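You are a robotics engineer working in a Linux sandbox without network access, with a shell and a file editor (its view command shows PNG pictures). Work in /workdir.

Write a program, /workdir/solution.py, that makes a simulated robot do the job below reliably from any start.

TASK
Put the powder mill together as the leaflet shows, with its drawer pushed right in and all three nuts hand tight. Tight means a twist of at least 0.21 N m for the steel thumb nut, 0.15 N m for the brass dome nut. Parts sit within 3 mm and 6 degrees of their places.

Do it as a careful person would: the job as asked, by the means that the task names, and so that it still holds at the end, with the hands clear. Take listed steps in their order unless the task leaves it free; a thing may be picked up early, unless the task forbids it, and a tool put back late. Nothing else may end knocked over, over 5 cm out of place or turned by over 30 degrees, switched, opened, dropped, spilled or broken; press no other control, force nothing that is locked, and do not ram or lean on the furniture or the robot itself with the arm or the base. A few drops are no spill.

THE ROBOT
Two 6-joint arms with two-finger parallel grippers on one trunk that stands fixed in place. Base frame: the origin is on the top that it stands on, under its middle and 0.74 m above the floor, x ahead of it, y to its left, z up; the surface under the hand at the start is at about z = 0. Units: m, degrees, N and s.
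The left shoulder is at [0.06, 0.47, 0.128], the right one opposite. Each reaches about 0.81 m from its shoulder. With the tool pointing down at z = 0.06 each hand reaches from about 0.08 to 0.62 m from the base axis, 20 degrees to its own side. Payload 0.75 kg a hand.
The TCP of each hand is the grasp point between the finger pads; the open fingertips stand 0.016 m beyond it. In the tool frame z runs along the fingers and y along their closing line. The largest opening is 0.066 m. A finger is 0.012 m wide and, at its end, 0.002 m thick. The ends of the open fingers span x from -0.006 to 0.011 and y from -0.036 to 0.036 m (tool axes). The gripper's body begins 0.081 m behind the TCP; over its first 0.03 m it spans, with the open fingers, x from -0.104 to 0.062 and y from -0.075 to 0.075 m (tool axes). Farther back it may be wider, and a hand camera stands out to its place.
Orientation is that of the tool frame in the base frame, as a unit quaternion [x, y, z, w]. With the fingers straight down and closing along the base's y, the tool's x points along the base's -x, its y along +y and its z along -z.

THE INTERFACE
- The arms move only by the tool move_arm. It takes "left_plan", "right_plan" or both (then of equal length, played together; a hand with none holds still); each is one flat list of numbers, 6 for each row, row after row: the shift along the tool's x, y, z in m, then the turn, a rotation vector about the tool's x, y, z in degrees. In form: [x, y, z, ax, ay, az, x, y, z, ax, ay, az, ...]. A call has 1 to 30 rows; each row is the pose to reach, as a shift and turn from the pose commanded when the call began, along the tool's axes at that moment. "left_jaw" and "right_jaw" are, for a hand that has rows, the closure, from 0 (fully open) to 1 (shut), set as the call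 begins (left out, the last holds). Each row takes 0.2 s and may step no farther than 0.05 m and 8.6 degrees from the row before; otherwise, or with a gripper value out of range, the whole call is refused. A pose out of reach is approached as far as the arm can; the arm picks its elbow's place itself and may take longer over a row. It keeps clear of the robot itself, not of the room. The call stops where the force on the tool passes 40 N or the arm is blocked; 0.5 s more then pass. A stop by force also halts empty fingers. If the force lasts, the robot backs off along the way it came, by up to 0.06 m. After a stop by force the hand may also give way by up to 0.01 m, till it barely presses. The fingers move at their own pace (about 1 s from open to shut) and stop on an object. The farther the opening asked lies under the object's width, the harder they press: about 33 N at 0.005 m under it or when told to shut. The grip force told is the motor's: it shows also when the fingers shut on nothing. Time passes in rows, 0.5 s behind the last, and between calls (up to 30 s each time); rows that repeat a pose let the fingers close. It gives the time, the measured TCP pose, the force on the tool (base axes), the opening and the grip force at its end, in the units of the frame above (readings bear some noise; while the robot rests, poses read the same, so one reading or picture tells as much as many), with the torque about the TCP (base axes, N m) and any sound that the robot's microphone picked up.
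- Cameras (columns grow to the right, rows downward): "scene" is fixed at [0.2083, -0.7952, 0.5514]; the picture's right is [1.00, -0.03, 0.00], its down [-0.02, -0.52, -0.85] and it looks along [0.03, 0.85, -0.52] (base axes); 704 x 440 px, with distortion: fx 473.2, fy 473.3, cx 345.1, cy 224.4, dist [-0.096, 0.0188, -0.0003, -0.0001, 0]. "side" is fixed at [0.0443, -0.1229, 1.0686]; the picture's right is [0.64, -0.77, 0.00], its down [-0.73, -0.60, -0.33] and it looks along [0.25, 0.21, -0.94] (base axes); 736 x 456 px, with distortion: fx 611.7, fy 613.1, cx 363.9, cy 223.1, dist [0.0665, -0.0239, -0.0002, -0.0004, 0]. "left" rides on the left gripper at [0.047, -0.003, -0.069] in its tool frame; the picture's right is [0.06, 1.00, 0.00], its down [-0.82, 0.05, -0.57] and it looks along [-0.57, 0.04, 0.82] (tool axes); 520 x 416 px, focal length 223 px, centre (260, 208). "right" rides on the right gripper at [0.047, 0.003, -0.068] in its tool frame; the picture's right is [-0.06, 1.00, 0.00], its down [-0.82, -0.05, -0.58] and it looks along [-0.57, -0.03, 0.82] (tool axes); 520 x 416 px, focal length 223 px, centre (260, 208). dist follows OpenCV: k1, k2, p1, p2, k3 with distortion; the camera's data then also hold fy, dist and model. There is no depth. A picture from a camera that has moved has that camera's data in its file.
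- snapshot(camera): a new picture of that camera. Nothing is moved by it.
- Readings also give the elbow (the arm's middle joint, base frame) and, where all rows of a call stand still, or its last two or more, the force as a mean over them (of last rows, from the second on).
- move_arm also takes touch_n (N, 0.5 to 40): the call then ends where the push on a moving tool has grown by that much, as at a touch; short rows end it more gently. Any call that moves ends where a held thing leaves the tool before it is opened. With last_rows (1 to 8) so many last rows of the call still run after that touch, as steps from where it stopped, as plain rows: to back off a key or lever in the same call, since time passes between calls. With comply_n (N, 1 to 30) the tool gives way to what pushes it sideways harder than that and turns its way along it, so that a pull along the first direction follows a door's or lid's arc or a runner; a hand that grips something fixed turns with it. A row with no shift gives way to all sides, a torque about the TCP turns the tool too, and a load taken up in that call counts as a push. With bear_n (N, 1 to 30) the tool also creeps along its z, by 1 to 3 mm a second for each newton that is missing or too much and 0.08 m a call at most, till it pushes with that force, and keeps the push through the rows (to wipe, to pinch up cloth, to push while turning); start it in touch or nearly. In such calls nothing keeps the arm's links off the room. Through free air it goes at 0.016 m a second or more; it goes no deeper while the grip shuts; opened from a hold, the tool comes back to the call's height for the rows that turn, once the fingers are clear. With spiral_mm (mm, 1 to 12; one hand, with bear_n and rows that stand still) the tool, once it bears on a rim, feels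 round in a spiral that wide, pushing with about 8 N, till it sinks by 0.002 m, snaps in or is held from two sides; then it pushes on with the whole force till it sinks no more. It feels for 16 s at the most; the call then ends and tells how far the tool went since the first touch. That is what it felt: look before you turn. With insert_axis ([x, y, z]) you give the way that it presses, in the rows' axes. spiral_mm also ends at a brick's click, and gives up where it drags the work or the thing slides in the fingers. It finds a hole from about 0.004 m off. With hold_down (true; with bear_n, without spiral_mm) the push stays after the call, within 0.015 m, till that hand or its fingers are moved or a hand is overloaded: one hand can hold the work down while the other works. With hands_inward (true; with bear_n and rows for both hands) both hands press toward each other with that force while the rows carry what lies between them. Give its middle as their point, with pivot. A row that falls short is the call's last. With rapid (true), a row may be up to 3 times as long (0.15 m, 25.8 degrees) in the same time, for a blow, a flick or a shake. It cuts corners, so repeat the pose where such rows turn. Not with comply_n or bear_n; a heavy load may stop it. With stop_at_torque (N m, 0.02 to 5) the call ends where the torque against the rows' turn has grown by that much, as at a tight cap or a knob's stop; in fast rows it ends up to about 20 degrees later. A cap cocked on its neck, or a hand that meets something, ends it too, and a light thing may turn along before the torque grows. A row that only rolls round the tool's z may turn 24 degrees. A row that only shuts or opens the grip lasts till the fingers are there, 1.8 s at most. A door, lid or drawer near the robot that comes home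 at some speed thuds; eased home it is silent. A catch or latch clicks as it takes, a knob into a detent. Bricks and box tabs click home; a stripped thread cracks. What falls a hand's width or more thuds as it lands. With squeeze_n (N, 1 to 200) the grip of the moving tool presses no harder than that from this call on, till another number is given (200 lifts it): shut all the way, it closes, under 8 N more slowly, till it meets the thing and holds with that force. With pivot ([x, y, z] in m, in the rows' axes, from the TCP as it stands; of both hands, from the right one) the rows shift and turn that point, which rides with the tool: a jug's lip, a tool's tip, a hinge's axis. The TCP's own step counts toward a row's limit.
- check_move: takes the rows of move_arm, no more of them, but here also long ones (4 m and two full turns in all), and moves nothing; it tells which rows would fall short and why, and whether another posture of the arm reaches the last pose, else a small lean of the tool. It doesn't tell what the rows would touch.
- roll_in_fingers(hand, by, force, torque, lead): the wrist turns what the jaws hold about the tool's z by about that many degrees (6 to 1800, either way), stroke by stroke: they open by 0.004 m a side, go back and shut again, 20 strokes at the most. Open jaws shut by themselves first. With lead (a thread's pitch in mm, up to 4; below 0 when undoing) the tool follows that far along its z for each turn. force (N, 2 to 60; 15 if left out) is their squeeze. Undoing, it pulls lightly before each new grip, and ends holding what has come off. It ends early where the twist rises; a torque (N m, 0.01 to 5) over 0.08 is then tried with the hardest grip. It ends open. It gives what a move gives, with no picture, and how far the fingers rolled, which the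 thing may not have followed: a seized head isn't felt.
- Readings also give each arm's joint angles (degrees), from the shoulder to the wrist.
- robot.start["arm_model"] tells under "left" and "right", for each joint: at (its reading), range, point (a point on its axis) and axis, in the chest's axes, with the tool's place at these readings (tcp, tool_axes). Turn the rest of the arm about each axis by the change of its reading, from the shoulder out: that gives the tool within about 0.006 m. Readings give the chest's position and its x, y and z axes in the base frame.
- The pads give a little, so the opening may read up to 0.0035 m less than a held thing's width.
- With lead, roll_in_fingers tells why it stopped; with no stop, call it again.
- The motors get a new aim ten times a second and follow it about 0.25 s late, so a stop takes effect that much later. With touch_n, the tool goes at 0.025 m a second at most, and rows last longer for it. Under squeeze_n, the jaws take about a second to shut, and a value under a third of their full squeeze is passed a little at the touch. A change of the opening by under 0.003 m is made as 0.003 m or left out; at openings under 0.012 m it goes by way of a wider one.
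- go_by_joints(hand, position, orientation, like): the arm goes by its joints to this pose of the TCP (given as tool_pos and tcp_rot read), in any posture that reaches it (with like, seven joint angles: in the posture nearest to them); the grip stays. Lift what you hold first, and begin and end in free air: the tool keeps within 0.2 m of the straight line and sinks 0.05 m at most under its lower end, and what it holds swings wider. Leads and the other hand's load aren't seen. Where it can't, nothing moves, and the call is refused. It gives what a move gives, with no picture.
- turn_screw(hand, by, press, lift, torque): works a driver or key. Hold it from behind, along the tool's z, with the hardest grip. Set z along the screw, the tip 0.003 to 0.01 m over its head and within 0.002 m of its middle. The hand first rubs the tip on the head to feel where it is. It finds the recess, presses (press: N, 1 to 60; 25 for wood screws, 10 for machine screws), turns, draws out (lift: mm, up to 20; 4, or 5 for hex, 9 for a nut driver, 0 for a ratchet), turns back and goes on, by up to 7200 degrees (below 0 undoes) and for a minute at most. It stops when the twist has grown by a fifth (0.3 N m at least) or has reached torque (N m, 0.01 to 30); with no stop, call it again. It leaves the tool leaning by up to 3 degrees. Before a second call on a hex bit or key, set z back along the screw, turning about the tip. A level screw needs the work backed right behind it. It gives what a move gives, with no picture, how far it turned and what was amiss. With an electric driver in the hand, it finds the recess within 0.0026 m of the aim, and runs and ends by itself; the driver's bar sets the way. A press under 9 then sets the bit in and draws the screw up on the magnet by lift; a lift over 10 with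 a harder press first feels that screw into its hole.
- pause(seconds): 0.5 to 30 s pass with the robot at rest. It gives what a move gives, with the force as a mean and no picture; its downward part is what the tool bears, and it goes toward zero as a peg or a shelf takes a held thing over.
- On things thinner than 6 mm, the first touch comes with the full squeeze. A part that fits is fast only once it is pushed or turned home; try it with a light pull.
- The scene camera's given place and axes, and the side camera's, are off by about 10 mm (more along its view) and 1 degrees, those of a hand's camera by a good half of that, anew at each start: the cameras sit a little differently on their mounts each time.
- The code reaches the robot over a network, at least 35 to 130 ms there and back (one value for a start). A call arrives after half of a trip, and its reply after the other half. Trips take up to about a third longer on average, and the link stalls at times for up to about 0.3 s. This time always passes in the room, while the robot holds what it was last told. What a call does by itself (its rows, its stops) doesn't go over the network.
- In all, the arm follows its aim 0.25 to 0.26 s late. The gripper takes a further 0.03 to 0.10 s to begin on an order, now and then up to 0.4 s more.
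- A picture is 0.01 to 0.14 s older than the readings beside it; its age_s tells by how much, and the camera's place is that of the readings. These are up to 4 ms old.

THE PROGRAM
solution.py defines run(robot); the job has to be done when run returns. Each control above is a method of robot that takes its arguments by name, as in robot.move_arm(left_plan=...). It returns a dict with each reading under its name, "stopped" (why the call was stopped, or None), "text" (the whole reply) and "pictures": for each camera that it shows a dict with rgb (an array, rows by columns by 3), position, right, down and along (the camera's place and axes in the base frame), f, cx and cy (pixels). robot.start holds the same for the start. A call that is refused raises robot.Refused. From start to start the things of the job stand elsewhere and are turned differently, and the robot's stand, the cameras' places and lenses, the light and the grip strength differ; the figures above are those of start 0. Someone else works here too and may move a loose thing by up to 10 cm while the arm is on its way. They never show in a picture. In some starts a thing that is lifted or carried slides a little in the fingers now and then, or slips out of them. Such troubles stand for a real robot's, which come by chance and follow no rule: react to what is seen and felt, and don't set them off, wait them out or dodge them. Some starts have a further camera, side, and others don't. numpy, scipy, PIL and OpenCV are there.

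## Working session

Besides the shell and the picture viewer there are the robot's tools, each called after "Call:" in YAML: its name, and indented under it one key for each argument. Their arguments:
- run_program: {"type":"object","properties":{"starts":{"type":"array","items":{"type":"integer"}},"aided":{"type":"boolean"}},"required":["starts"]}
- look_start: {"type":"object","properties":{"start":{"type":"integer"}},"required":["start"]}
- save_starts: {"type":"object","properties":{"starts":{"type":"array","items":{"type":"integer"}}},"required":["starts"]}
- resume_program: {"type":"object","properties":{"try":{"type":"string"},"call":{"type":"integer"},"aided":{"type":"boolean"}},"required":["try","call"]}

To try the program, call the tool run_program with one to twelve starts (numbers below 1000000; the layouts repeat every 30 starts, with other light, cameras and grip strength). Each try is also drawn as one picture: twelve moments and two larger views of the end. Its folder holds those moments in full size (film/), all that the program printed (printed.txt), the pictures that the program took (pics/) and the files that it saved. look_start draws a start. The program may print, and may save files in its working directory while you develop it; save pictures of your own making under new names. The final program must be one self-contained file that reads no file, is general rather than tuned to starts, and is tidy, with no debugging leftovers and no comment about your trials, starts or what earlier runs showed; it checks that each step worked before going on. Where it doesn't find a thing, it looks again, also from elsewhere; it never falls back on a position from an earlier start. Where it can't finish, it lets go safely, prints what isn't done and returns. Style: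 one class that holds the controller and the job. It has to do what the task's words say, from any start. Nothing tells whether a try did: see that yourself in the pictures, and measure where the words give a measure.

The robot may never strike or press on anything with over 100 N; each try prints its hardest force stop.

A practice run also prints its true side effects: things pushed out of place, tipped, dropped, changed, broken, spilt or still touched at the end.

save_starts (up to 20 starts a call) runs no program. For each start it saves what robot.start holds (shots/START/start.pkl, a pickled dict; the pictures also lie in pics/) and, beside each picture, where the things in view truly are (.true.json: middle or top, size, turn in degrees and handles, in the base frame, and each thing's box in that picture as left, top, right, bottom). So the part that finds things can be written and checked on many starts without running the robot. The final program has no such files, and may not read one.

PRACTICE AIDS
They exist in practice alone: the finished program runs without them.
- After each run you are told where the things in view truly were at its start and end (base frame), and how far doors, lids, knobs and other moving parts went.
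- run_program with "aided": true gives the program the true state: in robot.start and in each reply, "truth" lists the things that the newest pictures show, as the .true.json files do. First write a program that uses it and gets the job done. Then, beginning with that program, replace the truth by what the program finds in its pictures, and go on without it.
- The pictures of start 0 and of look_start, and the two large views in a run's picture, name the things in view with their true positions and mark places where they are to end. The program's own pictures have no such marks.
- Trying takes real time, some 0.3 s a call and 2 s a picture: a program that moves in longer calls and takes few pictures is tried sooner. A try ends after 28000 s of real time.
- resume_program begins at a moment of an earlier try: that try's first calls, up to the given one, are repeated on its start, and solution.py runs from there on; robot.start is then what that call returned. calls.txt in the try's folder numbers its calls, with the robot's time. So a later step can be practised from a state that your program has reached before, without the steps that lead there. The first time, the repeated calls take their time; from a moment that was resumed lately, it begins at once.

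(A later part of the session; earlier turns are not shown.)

```bash
cd /workdir; cat src/50_motion.py src/60_plan.py src/65_survey.py
```

```text
    # ------------------------------------------------------------------ moving

    def read(self, reply):
        """Takes in a reply; the TCP's position refines the joint angles, which are rounded."""
        for arm in self.arms:
            arm.joints = joints_toward(
                lambda joints: arm_links(arm.side, joints)[2][:3, 3], np.delete(reply[arm.name + '_joint angles'], 2),
                reply[arm.name + '_tool_pos'], np.full(6, 0.03), 0.12 * MM)
            arm.width = reply[arm.name + '_gripper_width']
        return reply

    def send(self, arm, aims, width=None):
        """Plays joint aims as rows of move_arm, in calls that turn the tool by less than half a turn."""
        aims = subdivide(arm.side, [arm.aim, *aims], 0.048, 8.3)[1:]
        jaw = {} if width is None else {arm.name + '_jaw': float(np.clip(1 - width / OPENING, 0, 1))}
        for start in range(0, len(aims), 21):
            batch = aims[start:start + 21]
            back = inverse(arm_links(arm.side, arm.aim)[2])
            rows = np.ravel([untwist(back @ arm_links(arm.side, aim)[2]) for aim in batch])
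            reply = self.read(self.robot.move_arm(**{arm.name + '_plan': rows.tolist()}, **jaw))
            arm.aim = batch[-1]
            if arm.load and arm.width < 0.6 * arm.grip:
                self.lose_load(arm)
            if reply['stopped'] or any('reach' in key for key in reply):
                raise Mishap(f'the {arm.name} arm fell short: {reply["stopped"] or "out of reach"}')

    def drive(self, arm, path, width=None, free=True):
        """Goes through joint waypoints, aiming past each by the lag that friction causes.

        In free air, that lag is trimmed by where the arm comes to rest.
        """
        start = last = arm.joints
        lag, way, aims = arm.aim - start, np.zeros(6), []
        for goal in subdivide(arm.side, [start, *path], 0.04, 7.5)[1:]:
            moving = np.abs(goal - last) > 0.06
            way = np.where(moving, np.sign(goal - last), way)
            lag = np.where(moving, np.where(way < 0, *joint_lag(arm.side, goal) + arm.trim), lag)
            last = np.where(moving, goal, last)
            aims.append(last + lag)
        self.send(arm, aims, width)
        if free:
            short = (last - arm.joints) * [way < 0, way > 0]
            arm.trim = np.clip(arm.trim + 0.25 * short, -0.3, 0.3)

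    def straight(self, arm, start, end, stride):
        """Joint waypoints along the straight line between two poses of the tool."""
        step = untwist(inverse(start) @ end)
        count = int(max(np.linalg.norm(step[:3]) / stride, np.linalg.norm(step[3:]) / 5)) + 1
        return [self.joints_for(arm, start @ twist(step * (k + 1) / count)) for k in range(count)]

    def slide(self, arm, goal, stride=0.012, **options):
        """Moves the tool in a straight line, as far as the arm reaches."""
        path = list(itertools.takewhile(lambda joints: in_range(joints, 1),
                                        self.straight(arm, self.pose(arm), goal, stride)))
        if path:
            self.drive(arm, path, **options)

    def within_reach(self, arm, tool):
        """A pose of the tool, leant about its pads toward the shoulder if the elbow is too straight."""
        x, y, _ = tool[:3, 3] - shoulder(arm.side)
        pivot = shift(*apply(tool, PAD[:3, 3])) @ turn('z', np.degrees(np.arctan2(y, x)))
        for lean in np.arange(0, 25, 0.5):
            leant = pivot @ turn('y', -lean) @ inverse(pivot) @ tool
            if self.joints_for(arm, leant)[2] > EASY_BEND:
                break
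        return leant

    def rise(self, arm, height):
        """Raises an empty hand."""
        self.slide(arm, self.within_reach(arm, shift(z=height) @ self.pose(arm)))

    def creep(self, arm, goal, point, **options):
        """Takes a point of the tool's frame to its place in a pose.

        A short way is gone with the elbow still, as its friction would spoil the aim.
        """
        way = apply(goal, point) - apply(self.pose(arm), point)
        joints = joints_toward(lambda joints: apply(self.tool(arm, joints), point), arm.joints,
                               apply(goal, point), FINE_JOINTS, 0.4 * MM)
        if np.linalg.norm(untwist(inverse(goal) @ self.tool(arm, joints))[3:]) < 2:
            self.drive(arm, np.linspace(arm.joints, joints, 2 + int(np.linalg.norm(way) / 0.003))[1:], **options)
        else:
            self.slide(arm, goal, 3 * MM, **options)

    def settle(self, arm, goal, tolerance=1 * MM, point=np.zeros(3), stride=0.012):
        """Slides to a pose, and creeps until a point of the tool's frame is near enough its place."""
        if gap(self.pose(arm), goal) > 5 * MM:
            self.slide(arm, goal, stride)
        for _ in range(4):
            error = apply(goal, point) - apply(self.pose(arm), point)
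            if np.linalg.norm(error * [1, 1, 0.45]) < tolerance:
                break
            self.creep(arm, shift(z=-error[2] * (abs(error[2]) < 1.5 * tolerance)) @ goal, point)

    def relaxed(self, arm):
        """The aim that keeps the joints where they are, with no pull either way."""
        return arm.joints + np.mean(joint_lag(arm.side, arm.joints) + arm.trim, axis=0)

    def set_jaws(self, arm, width):
        self.send(arm, [self.relaxed(arm)], width)

    def roll(self, arm, degrees, step=23.0, rest=0, **options):
        """Turns the hand about its own axis, clockwise as seen from above. Returns the reply."""
        count = int(abs(degrees) / step) + 1
        rows = np.outer(np.minimum(np.arange(1, count + rest + 1) / count, 1), [0, 0, 0, 0, 0, degrees])
        reply = self.read(self.robot.move_arm(**{arm.name + '_plan': rows.ravel().tolist()}, **options))
        arm.aim = arm.aim - arm.side * degrees * np.eye(6)[5]
        if reply['stopped']:
            self.regain_aim(arm)
        return reply

    def regain_aim(self, arm):
        """Sets the commanded pose anew after calls that have moved it by themselves."""
        aim = self.relaxed(arm)
        tool = arm_links(arm.side, aim)[2]
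        self.read(self.robot.go_by_joints(
            hand=arm.name, position=tool[:3, 3].tolist(), like=np.insert(aim, 2, 0).tolist(),
            orientation=Rotation.from_matrix(tool[:3, :3]).as_quat().tolist()))
        arm.aim = aim

    # ------------------------------------------------------------------ planning

    def other(self, arm):
        return self.arms[arm is self.arms[0]]

    def relief(self, without=None, hand=None):
        """The height map of all that stands on the bench, and of a hand above it."""
        clouds = [apply(self.pose(thing), thing.shape.skin) for thing in self.things.values()
                  if thing is not without and not any(arm.load is thing for arm in self.arms)]
        if hand:
            clouds.append(apply(self.pose(hand), gripper_points(hand.width)))
        points, relief = np.vstack(clouds), self.clutter.copy()
        np.maximum.at(relief, cells(points), points[:, 2].astype(np.float32))
        return relief

    def held(self, arm):
        """The pose of the load in the tool's frame."""
        return arm.load.anchor @ twist(self.state[arm.load.slot])

    def stations(self, arm, joints):
        """Joint waypoints above and around a pose, drawn toward the shoulder where need be."""
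        moves = [shift(z=z) for z in (0.02, 0.05, 0.09, 0.14, 0.2, 0.27, 0.35)]
        moves += [turn('z', angle) @ shift(x=x, z=z) @ turn('z', -angle)
                  for angle in range(0, 360, 45) for x, z in ((0.05, 0.005), (0.11, 0.02), (0.08, 0.1))]
        for move in moves:
            tool = move @ arm_links(arm.side, joints)[2]
            for _ in range(30):
                if arm_joints(arm.side, tool)[2] > EASY_BEND:
                    break
                tool[:2, 3] += 0.015 * (shoulder(arm.side) - tool[:3, 3])[:2]
            station = arm_joints(arm.side, tool)
            if in_range(station) and body_room(arm.side, station) > 0.015:
                yield station

    def route(self, arm, goal, width):
        """The shortest joint path to a goal that keeps the hand and its load off everything."""
        reliefs = grown(self.relief(hand=self.other(arm)))
        points = np.vstack([gripper_points(width), finger_points(arm.width)])
        if arm.load:
            points = np.vstack([points, apply(self.held(arm), arm.load.shape.skin[::7])])
        ends = [self.tool(arm, joints) for joints in (arm.joints, goal)]

        def free(joints, widest):
            tool = self.tool(arm, joints)
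            margin = min(widest, *(0.3 * gap(tool, end) for end in ends))
            if margin < 1.5 * MARGINS[0]:
                return True
            moved = apply(tool, points)
            relief = reliefs[np.searchsorted(MARGINS, margin, side='right') - 1]
            return np.all(moved[:, 2] - margin > relief[cells(moved)])

        stations = [*self.stations(arm, arm.joints), *self.stations(arm, goal)]
        for widest in MARGINS[:0:-1]:
            nodes = np.array([arm.joints, goal, *(joints for joints in stations if free(joints, widest))])
            tools = [self.tool(arm, joints) for joints in nodes]
            length = np.array([[gap(a, b) for a in tools] for b in tools]) + 0.03
            length += MM * np.abs(nodes[:, None] - nodes).max(2)
            checked = set()
            while (before := dijkstra(length, indices=0, return_predecessors=True)[1])[1] >= 0:
                path = [1]
                while path[0] != 0:
                    path.insert(0, before[path[0]])
                for a, b in set(zip(path, path[1:])) - checked:
                    steps = np.linspace(nodes[a], nodes[b], int(length[a, b] / 0.012) + 2)
                    if not all(free(joints, widest) for joints in self.random.permutation(steps)):
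                        length[a, b] = length[b, a] = 0
                        break
                    checked.add((a, b))
                else:
                    return np.repeat(nodes[path[1:]], 2, axis=0)[:-1]
        raise Mishap(f'the {arm.name} arm has no free way')

    def travel(self, arm, tool, width=None, alone=True):
        """Takes the tool to a pose over whatever is in the way; the other arm makes room."""
        if alone and abs(self.other(arm).joints[0]) > 8:
            self.park(self.other(arm))
        self.drive(arm, self.route(arm, self.joints_for(arm, tool), width or arm.width), width)

    def park(self, arm):
        rest = arm_joints(arm.side, shift(0.3, arm.side * SHOULDER[1], 0.28) @ DOWN)
        self.drive(arm, self.route(arm, rest, arm.width))

    def effort(self, arm, tool, lift, reliefs, points):
        """How awkward it is to come down by lift to this pose; infinite where it can't be done."""
        low, high = self.joints_for(arm, tool), self.joints_for(arm, shift(z=lift) @ tool)
        if not (in_range(low) and in_range(high)) or np.abs(high - low).max() > 60:
            return np.inf
        room = clearance(reliefs, apply(tool, points))
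        cramped = max(0, 0.025 - body_room(arm.side, low)) if room else np.inf
        if cramped > 0.04:
            return np.inf
        glance = 180 - tilt(tool @ arm.camera.anchor)
        return (0.016 / room + 300 * cramped + max(0, 50 - high[2]) / 20 + max(0, glance - 45) / 15
                + max(0, 25 - abs(low[4])) / 10 + abs(low[3]) / 100 + abs(low[5]) / 400)

    def grips(self, holds):
        """All the ways to hold a part by these pinches; after mishaps, chance has a say in their cost."""
        return [Record(arm=arm, hold=hold, grasp=grasp_pose(hold, flip, lean),
                       cost=hold.cost + abs(lean) / 20 + self.random.uniform(0, max(0, self.mishaps - 1)))
                for arm in self.arms for hold in holds for flip in hold.flips for lean in hold.leans]

    def easiest(self, grip, poses, lift, reliefs, opening):
        """The least effort of a grip at any of these poses of the part, and which pose that is."""
        points = gripper_points(opening(grip.hold))
        return min((self.effort(grip.arm, pose @ grip.grasp, lift, reliefs, points), k)
                   for k, pose in enumerate(poses))

    def rate_grips(self, part, seats, lift, holds):
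        """The grips, each with its effort of taking the part and of coming down on the best seat."""
        reliefs, grips = grown(self.relief(without=part)), self.grips(holds)
        turns = HANDLING[part.kind].turns
        lying = [self.pose(part) @ turn('z', angle) for angle in turns]
        for grip in grips:
            grip.take, which = self.easiest(grip, lying, 0.04, reliefs, gape)
            grip.turn = turns[which]
            grip.put, grip.seat = self.easiest(grip, seats, lift, reliefs, ajar) if seats else (0, None)
            grip.put += 2 * grip.hold.cost
        return grips

    def free_spots(self, part, origin):
        """Poses at which a part would stand well apart from everything, the nearest first."""
        relief = self.relief(without=part)
        relief[cells(apply(self.pose(self.things['mill']), DOORWAY))] = 1
        taken, turns = cv2.dilate(relief, disc(0.035)) > 0, HANDLING[part.kind].turns
        spots = [shift(x, y) @ turn('z', angle)
                 for x in np.arange(0.14, 0.47, 0.04) for y in np.arange(-0.44, 0.45, 0.04)
                 for angle in range(0, 360 // len(turns), 30)]
        return sorted((spot for spot in spots if not taken[cells(apply(spot, part.shape.skin[::5]))].any()),
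                      key=lambda spot: np.linalg.norm(spot[:3, 3] - origin))

    def plan_relay(self, part, grips, onward=True):
        """The best grip and spot for moving a part on the bench, with the effort of going on."""
        def best_few(effort):
            usable = sorted((grip for grip in grips if effort(grip) < np.inf), key=effort)
            return [grip for arm in self.arms for grip in [grip for grip in usable if grip.arm is arm][:4]]

        def least(few, effort, poses, opening):
            options = [(effort(grip), *self.easiest(grip, poses, 0.04, reliefs, opening), grip) for grip in few]
            return min(((own + there, k, grip) for own, there, k, grip in options),
                       key=lambda option: option[0], default=(np.inf, 0, None))

        def taking(grip):
            return grip.cost + grip.take

        def putting(grip):
            return grip.cost + grip.put

        reliefs, origin = grown(self.relief(without=part)), self.pose(part)[:3, 3]
        takers, putters, best = best_few(taking), best_few(putting), Record(cost=np.inf)
        if not (takers and putters):
            return best
        floor = min(map(taking, takers)) + 0.8 + onward * (min(map(putting, putters)) + 0.8)
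        turns = HANDLING[part.kind].turns
        for spot in self.free_spots(part, origin):
            way = 5 * np.linalg.norm(spot[:3, 3] - origin)
            if floor + way > best.cost:
                break
            poses = [spot @ turn('z', angle) for angle in turns[::1 + len(turns) // 20]]
            cost, which, grip = least(takers, taking, poses, ajar)
            if onward and cost < best.cost:
                cost += least(putters, putting, poses, gape)[0]
            if cost + way < best.cost:
                best = Record(cost=cost + way, grip=grip, spot=poses[which])
        return best

    # ------------------------------------------------------------------ looking over the bench

    def tour(self):
        """Pictures of the whole bench by both hands, each time from somewhat different places."""
        nudge = shift(*self.random.uniform(-0.02, 0.02, 2)), turn('z', self.random.uniform(-10, 10))
        pictures = []
        for arm in sorted(self.arms, key=lambda arm: -abs(arm.joints[0])):
            for x, y, inward, lean in VIEWS:
                self.travel(arm, nudge[0] @ shift(x, arm.side * y, 0.28) @ nudge[1]
                            @ turn('z', -arm.side * inward) @ turn('y', -lean) @ DOWN, OPENING)
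                pictures.append(self.look(arm))
        return pictures

    def cover(self, pictures, things):
        """Blanks things in pictures, so that a search doesn't mistake them for something else."""
        for picture, thing in itertools.product(pictures, things):
            pose = inverse(picture.camera) @ self.pose(thing)
            for solid in thing.shape.solids:
                blank(picture.free, picture, apply(pose, np.vstack(solid.skin)[::7]))

    def locate(self, names, pictures):
        """Gives each of these things the place that suits it best. Returns those not seen."""
        kinds, places = [kind_of(name) for name in names], []
        for kind in dict.fromkeys(kinds):
            for score, pose in candidates(kind, kinds.count(kind) + 3, pictures, self.random):
                near = [place for place in places if np.linalg.norm(place.at - pose[:2, 3]) < 0.018]
                if not near:
                    places.append(Record(at=pose[:2, 3], scores={}, poses={}))
                place = near[0] if near else places[-1]
                if score > place.scores.get(kind, 0):
                    place.scores[kind], place.poses[kind] = score, pose
        table = np.array([[place.scores.get(kind, 0) for place in places] for kind in kinds])
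        missing = list(names)
        for row, column in zip(*linear_sum_assignment(table, maximize=True)):
            if table[row, column] > 0.08:
                self.add_thing(names[row], kinds[row], places[column].poses[kinds[row]])
                missing.remove(names[row])
        return missing

    def calibrate(self, pictures):
        """Finds the mill, and from it the errors of both arms."""
        state, cov = self.state.copy(), self.cov.copy()
        for pose, _ in best_matches(*match_map('mill', pictures), 3, 0.02):
            mill = self.add_thing('mill', 'mill', pose, spread(15, 15, 0, 0, 0, 4))
            fitted = []
            for picture in pictures:
                self.age_slack(picture)
                fitted += [picture.arm.name] if self.find(mill, picture, 0.4) else []
            if all(fitted.count(name) >= 3 for name in SIDES):
                break
            self.state, self.cov = state.copy(), cov.copy()
            del self.things['mill']
        else:
            raise Mishap('not seen: the mill')
        for picture in pictures:
            self.age_slack(picture)
            self.find(mill, picture)
            picture.camera = self.pose(picture.arm.camera, picture)

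    def spindle_stand(self):
        """The pose of the spindle in its stand."""
        x, y, _ = self.pose(self.things['stand'])[:3, 3]
        return shift(x, y, 7.5 * MM) @ turn('z', heading(self.pose(self.things['mill'])) + 90)

    def survey(self):
        """Finds the mill, the leaflets, the parts and whatever else stands on the bench."""
        pictures = self.tour()
        if 'mill' not in self.things:
            self.calibrate(pictures)
        for number, (score, pose) in enumerate(candidates('leaflet', 4, pictures, self.random)):
            if score > 0.28:
                self.add_thing(f'leaflet {number}', 'leaflet', pose)
        self.cover(pictures, [thing for thing in self.things.values() if thing.kind in ('trunk', 'mill', 'leaflet')])
        missing = self.locate(['stand', *LOOSE_PARTS], pictures)
        if missing:
            raise Mishap('not seen: ' + ', '.join(missing))
        self.add_thing('spindle', 'spindle', self.spindle_stand())
        self.cover(pictures, self.things.values())
        self.clutter = clutter_map(pictures, cv2.dilate(self.relief(), disc(0.025)) > 0)

    def search(self):
        """Looks over the bench again for the parts that aren't in the mill yet."""
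        names = [part.name for part in self.loose_parts()] if 'spindle' in self.things else []
        if names:
            pictures = self.tour()
            self.cover(pictures, [thing for name, thing in self.things.items() if name not in names])
            self.locate(names, pictures)
```

```bash
cd /workdir; cat src/70_handle.py
```

```text
    # ------------------------------------------------------------------ taking and putting

    def see(self, arm, part, moved, least):
        """Whether a new picture shows the part about where it is thought to be."""
        return self.find(part, self.look(arm), least, moved, (1, 3))

    def take(self, part, grip):
        """Comes down round a part, correcting by pictures, and shuts the fingers on it."""
        def over(lift):
            return shift(z=lift) @ self.pose(part) @ grip.grasp

        arm, hold = grip.arm, grip.hold
        yaws = len(HANDLING[part.kind].turns) < 3
        self.attach(part, None, self.pose(part) @ turn('z', grip.turn))
        tips = apply(grip.grasp, np.array([0, 0, FINGERTIP]))[2]
        above = min(part.shape.skin[:, 2].max() - tips, 0.022) + 6 * MM
        self.travel(arm, self.within_reach(arm, over(above + 0.022)), gape(hold))
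        for lift, error, least in ((above, 3, 0.38), (0, 0.6, 0.28)):
            if not self.see(arm, part, spread(error, error, 0, 0, 0, error * yaws), least):
                raise Mishap(f'the {part.name} is not where it was')
            self.settle(arm, over(lift), 1.2 * MM, stride=0.012 if lift else 0.006)
        lying = self.pose(part)
        self.set_jaws(arm, 0)
        if not max(0.3 * MM, hold.width - 5 * MM) < arm.width < hold.width + 2 * MM:
            raise Mishap(f'the fingers missed the {part.name}')
        tool = self.pose(arm)
        across = apply(inverse(tool) @ lying, hold.point)[1]
        self.attach(part, arm, tool @ shift(y=-across) @ inverse(tool) @ lying,
                    spread(0.8, 0.8, 0.8, 1.5, 1.5, 1.5 * yaws))
        arm.load, arm.grip, arm.hold, arm.watcher = part, arm.width, hold, None

    def carry(self, arm, pose):
        """The pose of the tool that brings its load to this pose."""
        return pose @ inverse(self.held(arm))

    def offset(self, part, seat):
        """The twist from a seat to where the part is."""
        return untwist(inverse(seat) @ self.pose(part))

    def check_load(self, arm):
        """Finds the load between the fingers, where it may have slid or swung."""
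        slid = spread_of(inverse(PAD) @ self.held(arm), spread(0.7, 0.1, 0.7, 0.4, 2, 0.4))
        if arm.watcher and self.find(arm.load, self.look(arm.watcher), 0.4, slid, (0.5, 2, 7)):
            self.find(arm.load, self.look(arm), 0.4)
        else:
            self.find(arm.load, self.look(arm), 0.3, slid, (0.5, 2, 7))

    def post_watcher(self, arm):
        """Brings the other hand's camera to where it sees the load swing, if it can get there."""
        watcher, reliefs = self.other(arm), grown(self.relief(hand=arm))
        posts = [shift(*self.pose(arm.load)[:2, 3]) @ turn('z', watcher.side * angle) @ LOOKOUT
                 for angle in range(50, 170, 10)]
        costs = [self.effort(watcher, post, 0, reliefs, gripper_points(OPENING))
                 - 4 * abs(post[:3, 2] @ self.pose(arm)[:3, 1]) for post in posts]
        if min(costs) < np.inf:
            self.travel(watcher, posts[np.argmin(costs)], OPENING, alone=False)
            arm.watcher = watcher

    def lift(self, arm):
        """Raises the load off the bench, or clear of what it is threaded on in the mill."""
        part, rise = arm.load, 0.03
        off = self.offset(part, self.seat(part.name))
        if np.linalg.norm(off[:2]) < 0.02:
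            rise = HANDLING[part.kind].entries[0] + 0.012 - off[2]
        if rise > 0:
            self.slide(arm, shift(z=rise) @ self.pose(arm))
        if part.kind != 'spindle':
            self.check_load(arm)

    def bring(self, arm, seat, entries):
        """Takes the load over a seat and lines it up anew above each entry."""
        self.travel(arm, self.carry(arm, shift(z=entries[0] + 0.012) @ seat()))
        arm.watcher = None
        if arm.load.kind == 'spindle':
            self.post_watcher(arm)
        self.check_load(arm)
        for entry in entries:
            self.line_up(arm, lambda: shift(z=entry + 4 * MM) @ seat())

    def line_up(self, arm, place):
        """Holds the load at a place until a picture no longer shows it to be off."""
        for _ in range(3):
            self.settle(arm, self.carry(arm, place()), 0.7 * MM, self.held(arm)[:3, 3])
            self.check_load(arm)
            off = self.offset(arm.load, place())
            if np.linalg.norm(off[:2]) < 1.3 * MM and np.linalg.norm(off[3:]) < 3:
                break

    def press(self, arm, seat, way=-UP, push=5 * MM):
        """Moves the load one way to a pose and by push beyond, or until something stops it.

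        Returns how far short of the pose it is.
        """
        left = goal = way @ (seat - self.pose(arm.load))[:3, 3]
        while goal > -push and left - goal < max(push, 5.5 * MM):
            goal = max(goal - 4 * MM, -push)
            tool = self.carry(arm, shift(*-goal * way) @ seat)
            if way[2] < -0.9:
                self.creep(arm, tool, self.held(arm)[:3, 3], free=False)
            else:
                self.slide(arm, tool, 2.5 * MM, free=False)
            left = way @ (seat - self.pose(arm.load))[:3, 3]
        return left

    def lower(self, arm, seat, tries=NUDGES, near=2.5 * MM):
        """Lowers the load on to its seat; where it catches, backs off and tries a little aside."""
        left = None
        for aside in tries:
            if left is not None:
                self.slide(arm, shift(z=4 * MM) @ self.pose(arm), free=False)
                self.check_load(arm)
                self.line_up(arm, lambda: seat() @ aside @ shift(z=left + 4 * MM))
            left = self.press(arm, seat() @ aside)
            self.check_load(arm)
            left = min(left, self.offset(arm.load, seat())[2])
            if left < near:
                return
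        raise Mishap(f'the {arm.load.name} does not go down')

    def let_go(self, arm):
        part, arm.load = arm.load, None
        self.attach(part, None, self.pose(part))
        return part

    def lose_load(self, arm):
        """Notes where to look first for a load that has slipped: on its seat, if it was over that."""
        part = self.let_go(arm)
        seat = self.seat(part.name) @ shift(z=HANDLING[part.kind].thread)
        off = self.offset(part, seat)
        if np.linalg.norm(off[:2]) < 0.01:
            self.attach(part, self.things['mill'], seat @ turn('z', off[5]))
        elif part.kind == 'spindle':
            self.attach(part, None, self.spindle_stand())
        raise Mishap(f'the {part.name} slipped out of the fingers')

    def release(self, arm):
        self.let_go(arm)
        self.set_jaws(arm, ajar(arm.hold))
        self.rise(arm, 0.035)

    def set_down(self, arm, spot):
        """Puts the load on a free spot of the bench."""
        part = arm.load
        self.bring(arm, lambda: spot, [0.013])
        self.lower(arm, lambda: spot, near=8 * MM)
        self.release(arm)
        self.attach(part, None, spot)

    def move_on_bench(self, part, relay):
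        self.take(part, relay.grip)
        self.lift(relay.grip.arm)
        self.set_down(relay.grip.arm, relay.spot)

    def set_aside(self, part):
        """Moves a part to a free spot, if it can be taken. Returns whether it could."""
        relay = self.plan_relay(part, self.rate_grips(part, [], 0, HANDLING[part.kind].pinches), onward=False)
        if relay.cost < np.inf:
            self.move_on_bench(part, relay)
        return relay.cost < np.inf

    def loose_parts(self):
        return [self.things[name] for name in LOOSE_PARTS if self.things[name].parent is None]

    def fetch(self, part, seats):
        """Takes a part with a grip that suits one of the seats, moving things first if need be."""
        way = HANDLING[part.kind]
        for _ in range(4):
            grips = self.rate_grips(part, seats, way.entries[0] + 0.012, way.pinches)
            grip = min(grips, key=lambda grip: grip.cost + grip.take + grip.put)
            cost = grip.cost + grip.take + grip.put
            relay = self.plan_relay(part, grips) if cost > 7 and part.name in LOOSE_PARTS else None
            if relay and relay.cost + 1.5 < cost:
                self.move_on_bench(part, relay)
            elif cost < np.inf:
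                self.take(part, grip)
                self.lift(grip.arm)
                return grip
            else:
                near = [other for other in self.loose_parts() if other is not part
                        and np.linalg.norm(self.offset(other, self.pose(part))[:3]) < 0.13]
                if not any(self.set_aside(other) for other in self.random.permutation(near)):
                    break
        raise Mishap(f'there is no way to take the {part.name}')
```

```bash
cd /workdir; cat src/80_job.py; cat dev/build.py dev/t12.py
```

```text
    # ------------------------------------------------------------------ the steps

    def seat(self, name):
        """Where a part belongs in the mill."""
        side = {'thumb nut 1': 1, 'thumb nut 2': -1}.get(name, 0)
        return (self.pose(self.things['mill']) @ shift(0, side * POST * MM, HANDLING[kind_of(name)].level)
                @ turn('z', 90 if name == 'bridge bar' else 0))

    def confirm(self, arm, part, seat):
        """Checks by a picture that a part lies on its seat; from then on it belongs to the mill."""
        mill, yaws = self.things['mill'], 2 * (len(HANDLING[part.kind].turns) < 3)
        for _ in range(3):
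            self.attach(part, mill, seat())
            seen = self.see(arm, part, spread(0.8, 0.8, 1, 1, 1, yaws), 0.3)
            off = self.offset(part, seat())
            if seen and np.linalg.norm(off[:3]) < 3 * MM and np.linalg.norm(off[3:]) < 6:
                return self.attach(part, mill, seat() @ turn('z', off[5]))
            self.rise(arm, 0.015)
            self.roll(arm, -15 * np.sign(self.wound(arm)))
        self.attach(part, mill if seen else None, self.pose(part))
        raise Mishap(f'the {part.name} is not on its seat')

    def put_in(self, name):
        """Takes a part and lowers it on to its seat, or on to the start of its thread."""
        def seat(angle):
            return self.seat(name) @ shift(z=way.thread) @ turn('z', angle)

        part, way = self.things[name], HANDLING[kind_of(name)]
        angles, tries = way.turns, NUDGES
        if name == 'crank':
            flats = heading(inverse(self.seat(name)) @ self.pose(self.things['spindle']))
            angles, tries = flats + np.array(HEX_TURNS), TWISTS
        grip = self.fetch(part, [seat(angle) for angle in angles])
        place = functools.partial(seat, angles[grip.seat])
        self.bring(grip.arm, place, way.entries - way.thread)
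        self.lower(grip.arm, place, tries)
        self.release(grip.arm)
        self.confirm(grip.arm.watcher or grip.arm, part, place)

    def clear_doorway(self):
        """Moves aside the parts that stand where the drawer has to pass."""
        for part in self.loose_parts():
            points = apply(inverse(self.pose(self.things['mill'])) @ self.pose(part), part.shape.skin)
            inside = (points > DOORWAY.min(0)) & (points < DOORWAY.max(0))
            if part.kind != 'drawer' and inside[:, :2].all(1).any() and not self.set_aside(part):
                raise Mishap(f'the {part.name} is in the way of the drawer')

    def start_drawer(self):
        """Slides the drawer, nose down on the mill's foot, a little way into its opening."""
        def seat(x, sunk=0, dip=5):
            return self.seat('drawer') @ shift(x, 0, -sunk) @ DRAWER_NOSE @ turn('y', dip) @ inverse(DRAWER_NOSE)

        drawer, inward = self.things['drawer'], self.seat('drawer')[:3, 0]
        self.clear_doorway()
        arm = self.fetch(drawer, [seat(DRAWER_STARTED, dip=0)]).arm
        self.bring(arm, lambda: seat(DRAWER_OUT), [0])
        for sunk in (1.5 * MM, 3 * MM, 0, 4.5 * MM):
            self.press(arm, seat(DRAWER_OUT), push=sunk)
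            if self.press(arm, seat(DRAWER_ENTERED, sunk), inward, 0) < 5 * MM:
                self.slide(arm, self.carry(arm, seat(DRAWER_ENTERED, dip=1)), 3 * MM, free=False)
                self.press(arm, seat(DRAWER_STARTED, dip=1), inward, 0)
            self.check_load(arm)
            reached = self.offset(drawer, self.seat('drawer'))
            if reached[0] > DRAWER_ENTERED:
                self.release(arm)
                return self.attach(drawer, self.things['mill'], self.seat('drawer') @ twist(reached * [1, 1, 0, 0, 0, 1]))
            self.slide(arm, shift(*inward * (DRAWER_OUT - reached[0])) @ self.pose(arm), 3 * MM, free=False)
            self.line_up(arm, lambda: seat(DRAWER_OUT, -4 * MM))
        raise Mishap('the drawer catches at the opening')

    def shut_drawer(self):
        """Takes the drawer by its knob and guides it right in."""
        def home():
            return self.seat('drawer') @ shift(x=DRAWER_HOME)

        drawer = self.things['drawer']
        grip = min(self.rate_grips(drawer, [home() @ shift(x=-6 * MM)], 0.04, [KNOB]),
                   key=lambda grip: grip.cost + grip.take + grip.put)
        if grip.take + grip.put == np.inf:
            raise Mishap("the drawer's knob is out of reach")
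        self.take(drawer, grip)
        self.check_load(grip.arm)
        for push in (7 * MM, 14 * MM):
            left = self.press(grip.arm, home(), home()[:3, 0], push)
            if left < 2.5 * MM:
                break
        self.release(grip.arm)
        self.confirm(grip.arm, drawer, home)

    # ------------------------------------------------------------------ the nuts

    def over_nut(self, arm, name, height, wound=-STROKE):
        """The tool's pose for turning a nut that stands this far over its seat."""
        centre = apply(self.seat(name), np.array([0, 0, height + NUTS[kind_of(name)].pads]))
        joints = self.joints_for(arm, self.within_reach(arm, shift(*centre) @ DOWN @ shift(z=-PAD[2, 3])))
        return self.tool(arm, np.r_[joints[:5], -arm.side * wound]) @ shift(x=-1.5 * MM)

    def wound(self, arm):
        """How far the hand is turned clockwise from the middle of its range."""
        return -arm.side * arm.joints[5]

    def grip_nut(self, arm, name, height, wound=-STROKE):
        """Winds the open hand back over a nut, and shuts the fingers on it."""
        hold = HANDLING[kind_of(name)].pinches[0]
        aside = (self.over_nut(arm, name, height, self.wound(arm)) - self.pose(arm))[:3, 3]
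        if np.linalg.norm([*aside[:2], max(0, aside[2])]) > 3 * MM:
            self.settle(arm, shift(*aside[:2], max(0, aside[2])) @ self.pose(arm), 1.5 * MM)
        if self.roll(arm, wound - self.wound(arm), stop_at_torque=0.3)['stopped']:
            raise Mishap(f'the fingers catch beside the {name}')
        self.look(arm)
        self.settle(arm, self.over_nut(arm, name, height, wound), point=PAD[:3, 3], stride=0.006)
        self.set_jaws(arm, 0)
        if abs(arm.width + 1.5 * MM - hold.width) > 3.5 * MM:
            raise Mishap(f'the fingers missed the {name}')

    def twist_felt(self, arm, reply):
        """The torque against a clockwise turn of the hand."""
        return -np.dot(reply[arm.name + '_moment'], self.pose(arm)[:3, 2])

    def draw_up(self, arm, nut, idle):
        """Turns a snug nut on in small steps, to the twist aimed at or until the fingers slip.

        idle is the twist that reads when the nut turns freely. Returns the twist that it bore.
        """
        twists, width, place = [0, 0], arm.width, self.pose(arm)[:3, 3]
        while self.wound(arm) < STROKE and np.mean(twists[-2:]) < nut.aim and len(twists) < 14:
            twists.append(self.twist_felt(arm, self.roll(arm, nut.step, step=3, rest=3)) - idle)
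            if abs(arm.width - width) > 1 * MM or np.linalg.norm(self.pose(arm)[:3, 3] - place) > 2.5 * MM:
                break
        return np.mean(np.sort(twists)[-2:])

    def reach_nut(self, name, height):
        """Brings the nearer hand, ajar, above a nut. Returns its arm."""
        arm = min(self.arms, key=lambda arm: np.linalg.norm(self.seat(name)[:3, 3] - shoulder(arm.side)))
        above = self.within_reach(arm, shift(z=0.025) @ self.over_nut(arm, name, height))
        self.travel(arm, above, ajar(HANDLING[kind_of(name)].pinches[0]))
        return arm

    def crank_direction(self, arm):
        """Finds which way the crank points, in the mill's frame."""
        def agreement(angle):
            pose = inverse(picture.camera) @ self.seat('crank') @ turn('z', angle)
            points, normals = visible_edges(picture, crank.shape, pose, others)
            along = sample(picture.coarse, project(picture, apply(pose, points))[None])[0] if len(points) else 0
            return np.sum(along * doubled(normals)) / (len(points) + 40)

        crank = self.things['crank']
        for _ in range(3):
            picture = self.look(arm)
            others = self.scene(picture, crank)
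            angle = max(range(0, 360, 3), key=agreement)
            self.attach(crank, self.things['mill'], self.seat('crank') @ turn('z', angle))
            if self.find(crank, picture, 0.45, spread(0.5, 0.5, 0.7, 1, 1.5, 2)):
                return heading(inverse(self.seat('crank')) @ self.pose(crank))
            self.roll(arm, -70 if self.wound(arm) > 0 else 70)
        raise Mishap('the crank is not seen')

    def block_crank(self, arm):
        """Holds the shut fingers in the crank's way, so that the spindle can't turn along."""
        crank = heading(self.pose(self.things['crank']))
        angle = next(angle for angle in arm.side * np.array([95, 115, 75]) if abs(wrapped(angle - crank)) > 19.9)
        stop = shift(*self.pose(self.things['mill'])[:2, 3]) @ turn('z', angle) @ CRANK_STOP
        self.travel(arm, stop @ shift(z=-0.1), 0, alone=False)
        self.look(arm)
        self.settle(arm, stop, 2 * MM)

    def tighten(self, name):
        """Screws a nut down stroke by stroke, until it has borne the twist in two grips running."""
        part, nut, hold = self.things[name], NUTS[kind_of(name)], HANDLING[kind_of(name)].pinches[0]
        height, idle, borne = self.offset(part, self.seat(name))[2], [], [0]
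        arm = self.reach_nut(name, height)
        if name == 'dome nut':
            self.crank_direction(arm)
            self.block_crank(self.other(arm))
        while min(borne[-2:]) < nut.enough:
            if len(borne) > 16:
                raise Mishap(f'the {name} does not get tight')
            self.grip_nut(arm, name, height)
            start = self.wound(arm)
            reply = self.roll(arm, STROKE - start, step=16, stop_at_torque=0.1)
            height = max(0, height - nut.pitch * (self.wound(arm) - start) / 360)
            self.attach(part, self.things['mill'], self.seat(name) @ shift(z=height))
            if not reply['stopped']:
                idle.append(self.twist_felt(arm, reply))
            borne.append(self.draw_up(arm, nut, np.median(idle or [0.05])) if reply['stopped'] else 0)
            self.set_jaws(arm, ajar(hold))
        if name == 'dome nut':
            self.slide(self.other(arm), self.pose(self.other(arm)) @ shift(z=-0.1))
        self.rise(arm, 0.03)
        self.confirm(arm, part, lambda: self.seat(name))

    def point_crank(self):
        """Turns the crank, by the tight dome nut, to the direction that the leaflet shows."""
        arm = self.reach_nut('dome nut', 0)
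        for _ in range(4):
            way = (self.crank_direction(arm) - CRANK_POINTS + 40) % 360 - 40
            if abs(way) < 2.5:
                return
            self.grip_nut(arm, 'dome nut', 0, -way / 2)
            self.roll(arm, way, step=11)
            self.set_jaws(arm, ajar(HANDLING['dome nut'].pinches[0]))
            self.rise(arm, 0.025)
        raise Mishap('the crank does not point the right way')

    # ------------------------------------------------------------------ the whole job

    def prepare(self):
        """Finds where each camera sits on its gripper."""
        for arm in self.arms:
            self.regain_aim(arm)
            if not self.calibrate_mount(self.as_picture(arm, self.snapshot(arm))):
                raise Mishap(f'the {arm.name} fingers are not seen')

    def free_hands(self):
        """Puts down what the hands hold and draws them back."""
        for arm in self.arms:
            self.regain_aim(arm)
            if arm.load:
                self.lift(arm)
                self.set_down(arm, self.spot_for_load(arm))
            elif self.pose(arm)[2, 3] < 0.26:
                self.set_jaws(arm, min(OPENING, arm.width + 9 * MM))
                self.slide(arm, self.within_reach(arm, self.pose(arm) @ shift(z=-0.04)))

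    def spot_for_load(self, arm):
        """The free spot on which a hand most easily puts down what it holds."""
        part, reliefs = arm.load, grown(self.relief())
        grip = Record(arm=arm, hold=arm.hold, grasp=inverse(self.held(arm)))
        if part.kind == 'spindle':
            spots = [self.spindle_stand() @ turn('z', angle) for angle in HEX_TURNS]
        else:
            spots = [spot @ turn('z', angle) for spot in self.free_spots(part, np.zeros(3))
                     for angle in HANDLING[part.kind].turns[::3]]
        effort, which = self.easiest(grip, shift(z=5 * MM) @ spots, 0.04, reliefs, ajar)
        if effort == np.inf:
            raise Mishap(f'there is no room to put down the {part.name}')
        return spots[which]

    def steps(self):
        def put(name):
            return f'put in the {name}', lambda: self.put_in(name)

        def tighten(name):
            return f'tighten the {name}', lambda: self.tighten(name)

        return [('find the cameras', self.prepare), ('look over the bench', self.survey),
                ('start the drawer', self.start_drawer), ('push the drawer in', self.shut_drawer),
                put('ring burr'), put('spindle'), put('hopper'), put('bridge bar'),
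                put('thumb nut 1'), put('thumb nut 2'), tighten('thumb nut 1'), tighten('thumb nut 2'),
                put('collar'), put('crank'), put('dome nut'), tighten('dome nut'),
                ('turn the crank to its place', self.point_crank),
                ('clear the hands', lambda: [self.park(arm) for arm in self.arms])]

    def attempt(self, title, step):
        """Does a step; after a mishap, frees the hands, looks round and tries again."""
        self.mishaps = 0
        while self.mishaps < 6:
            try:
                if self.mishaps:
                    self.free_hands()
                    self.search()
                step()
                return True
            except (Mishap, self.robot.Refused) as mishap:
                print(f'{title}: {mishap}')
                self.mishaps += 1
        return False

    def run(self):
        steps = self.steps()
        while steps and self.attempt(*steps[0]):
            del steps[0]
        if steps:
            self.attempt('let go', self.free_hands)
            print('Not done: ' + '; '.join(title for title, _ in steps))
        else:
            print('The mill is put together.')


def run(robot):
    MillAssembly(robot).run()
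import glob,sys
src=''.join(open(f).read() for f in sorted(glob.glob('/workdir/src/[1-9]*.py')))
if len(sys.argv)>1 and sys.argv[1]!='final':
    src+='\n'+open('/workdir/dev/harness.py').read()+'\n'+open('/workdir/dev/'+sys.argv[1]+'.py').read()
    for a in sys.argv[2:]: src+='\n'+a+'\n'
compile(src,'solution.py','exec'); open('/workdir/solution.py','w').write(src); print(len(src.splitlines()),'lines')
TRUE={v:k for k,v in NAMES.items()}
class Full(Dev):
    done=0
    def steps(s): return [(t,s.logged(t,f)) for t,f in super().steps()[s.done:UNTIL]]
    def logged(s,t,f):
        def g():
            try: f()
            except (Mishap,s.robot.Refused) as m: print(f'!! #{s.robot.n} {t}: {m}'); raise
        return g
    def tr(s,name):
        """true pose of a part in the true mill frame"""
        T=[truepose(t) if abs(t['tilt'])<60 else None for t in s.robot.truth or [] if t['name']==TRUE.get(kind_of(name))]
        if not hasattr(s,'M'):
            for t in s.robot.truth or []:
                if t['name']=='burr spindle' and t['foot_top_z'][0]<.01: s.M=shift(*t['centre'][:2])@turn('z',t['yaw']+90)@shift(-.04,-.275)
        if not T or not hasattr(s,'M') or name not in s.things: return '-'
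        e=inverse(s.pose(s.things['mill']))@s.pose(s.things[name]); L=[t for t in s.robot.truth if t['name']==TRUE[kind_of(name)]]
        t=min(L,key=lambda t:np.linalg.norm((inverse(s.M)@truepose(t))[:3,3]-e[:3,3])); P=inverse(s.M)@truepose(t)
        return f'true {np.round(P[:3,3]*1000,1)} y{heading(P):.0f} t{t["tilt"]} est {np.round(e[:3,3]*1000,1)} y{heading(e):.0f} t{tilt(e):.1f}'
    def attempt(s,title,step):
        print('=====',title,'#',s.robot.n,flush=True); r=super().attempt(title,step)
        if r and title!='let go':
            s.done+=1; s.flush(); s.checkpoint(f'{s.done:02d}')
        return r
    def look(s,arm):
        p=super().look(arm); s.tr('spindle'); return p
    def take(s,part,g):
        print(f' take {part.name} {g.arm.name} pinch {g.hold.point*1000} cost {g.cost:.1f}+{g.take:.1f}+{g.put:.1f}'); super().take(part,g); print('  taken w',g.arm.width,s.tr(part.name))
    def check_load(s,arm,*a):
        try: super().check_load(arm,*a)
        finally:
            if arm.load: print('     load',s.tr(arm.load.name),'w',arm.width)
    def press(s,arm,*a,**k):
        r=super().press(arm,*a,**k); print(f'  press left {r*1000:.1f} F',s.robot.last[arm.name+'_force'],'off',np.round(s.offset(arm.load,a[0])*U,1)); return r
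    def confirm(s,arm,part,seat):
        try: super().confirm(arm,part,seat)
        finally: print('  CONFIRM',part.name,s.tr(part.name))
    def twist_felt(s,arm,reply):
        r=super().twist_felt(arm,reply); print(f'    twist {r:.2f} wound {s.wound(arm):.0f} w {arm.width} tcp',np.round(apply(inverse(s.pose(s.things["mill"])),s.pose(arm)[:3,3])*1000,1)); return r
    def draw_up(s,arm,nut,idle):
        r=super().draw_up(arm,nut,idle); print(f'  DRAWN {r:.2f} idle {idle:.2f}'); return r
    def grip_nut(s,arm,name,*a):
        super().grip_nut(arm,name,*a); print('   regrip w',arm.width,s.tr(name))
    def locate(s,names,pics):
        r=super().locate(names,pics); print(' located',*[f'{n}{np.round(s.pose(s.things[n])[:2,3]*1000)}' for n in names if n not in r],'missing',r); return r
    def settle(s,arm,goal,*a,**k):
        n=s.robot.n; super().settle(arm,goal,*a,**k); p=a[1] if len(a)>1 else k.get('point',np.zeros(3))
        print(f'    settle {s.robot.n-n} err',np.round((apply(s.pose(arm),p)-apply(goal,p))*1000,1),'rot %.1f elbow %.0f'%(np.linalg.norm(untwist(inverse(goal)@s.pose(arm))[3:]),arm.joints[2]))
    def crank_direction(s,arm):
        r=super().crank_direction(arm); print(f'  CRANK {r:.1f}',s.tr('crank')); return r
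    lags=[]
    def drive(s,arm,path,width=None,free=True):
        j0=arm.joints; super().drive(arm,path,width,free); s.lags.append(dict(n=s.robot.n,arm=arm.name,j0=j0,goal=path[-1],prev=path[-2] if len(path)>1 else j0,aim=arm.aim,j1=arm.joints,free=free,load=arm.load and arm.load.name,lag=arm.trim))
    def checkpoint(s,tag):
        super().checkpoint(tag); pickle.dump(s.lags,open('lags.pkl','wb'))
    def let_go(s,arm):
        print('  let go',arm.load.name,'w',arm.width); return super().let_go(arm)
def run(robot): guarded(Full(robot),Full.run)
```

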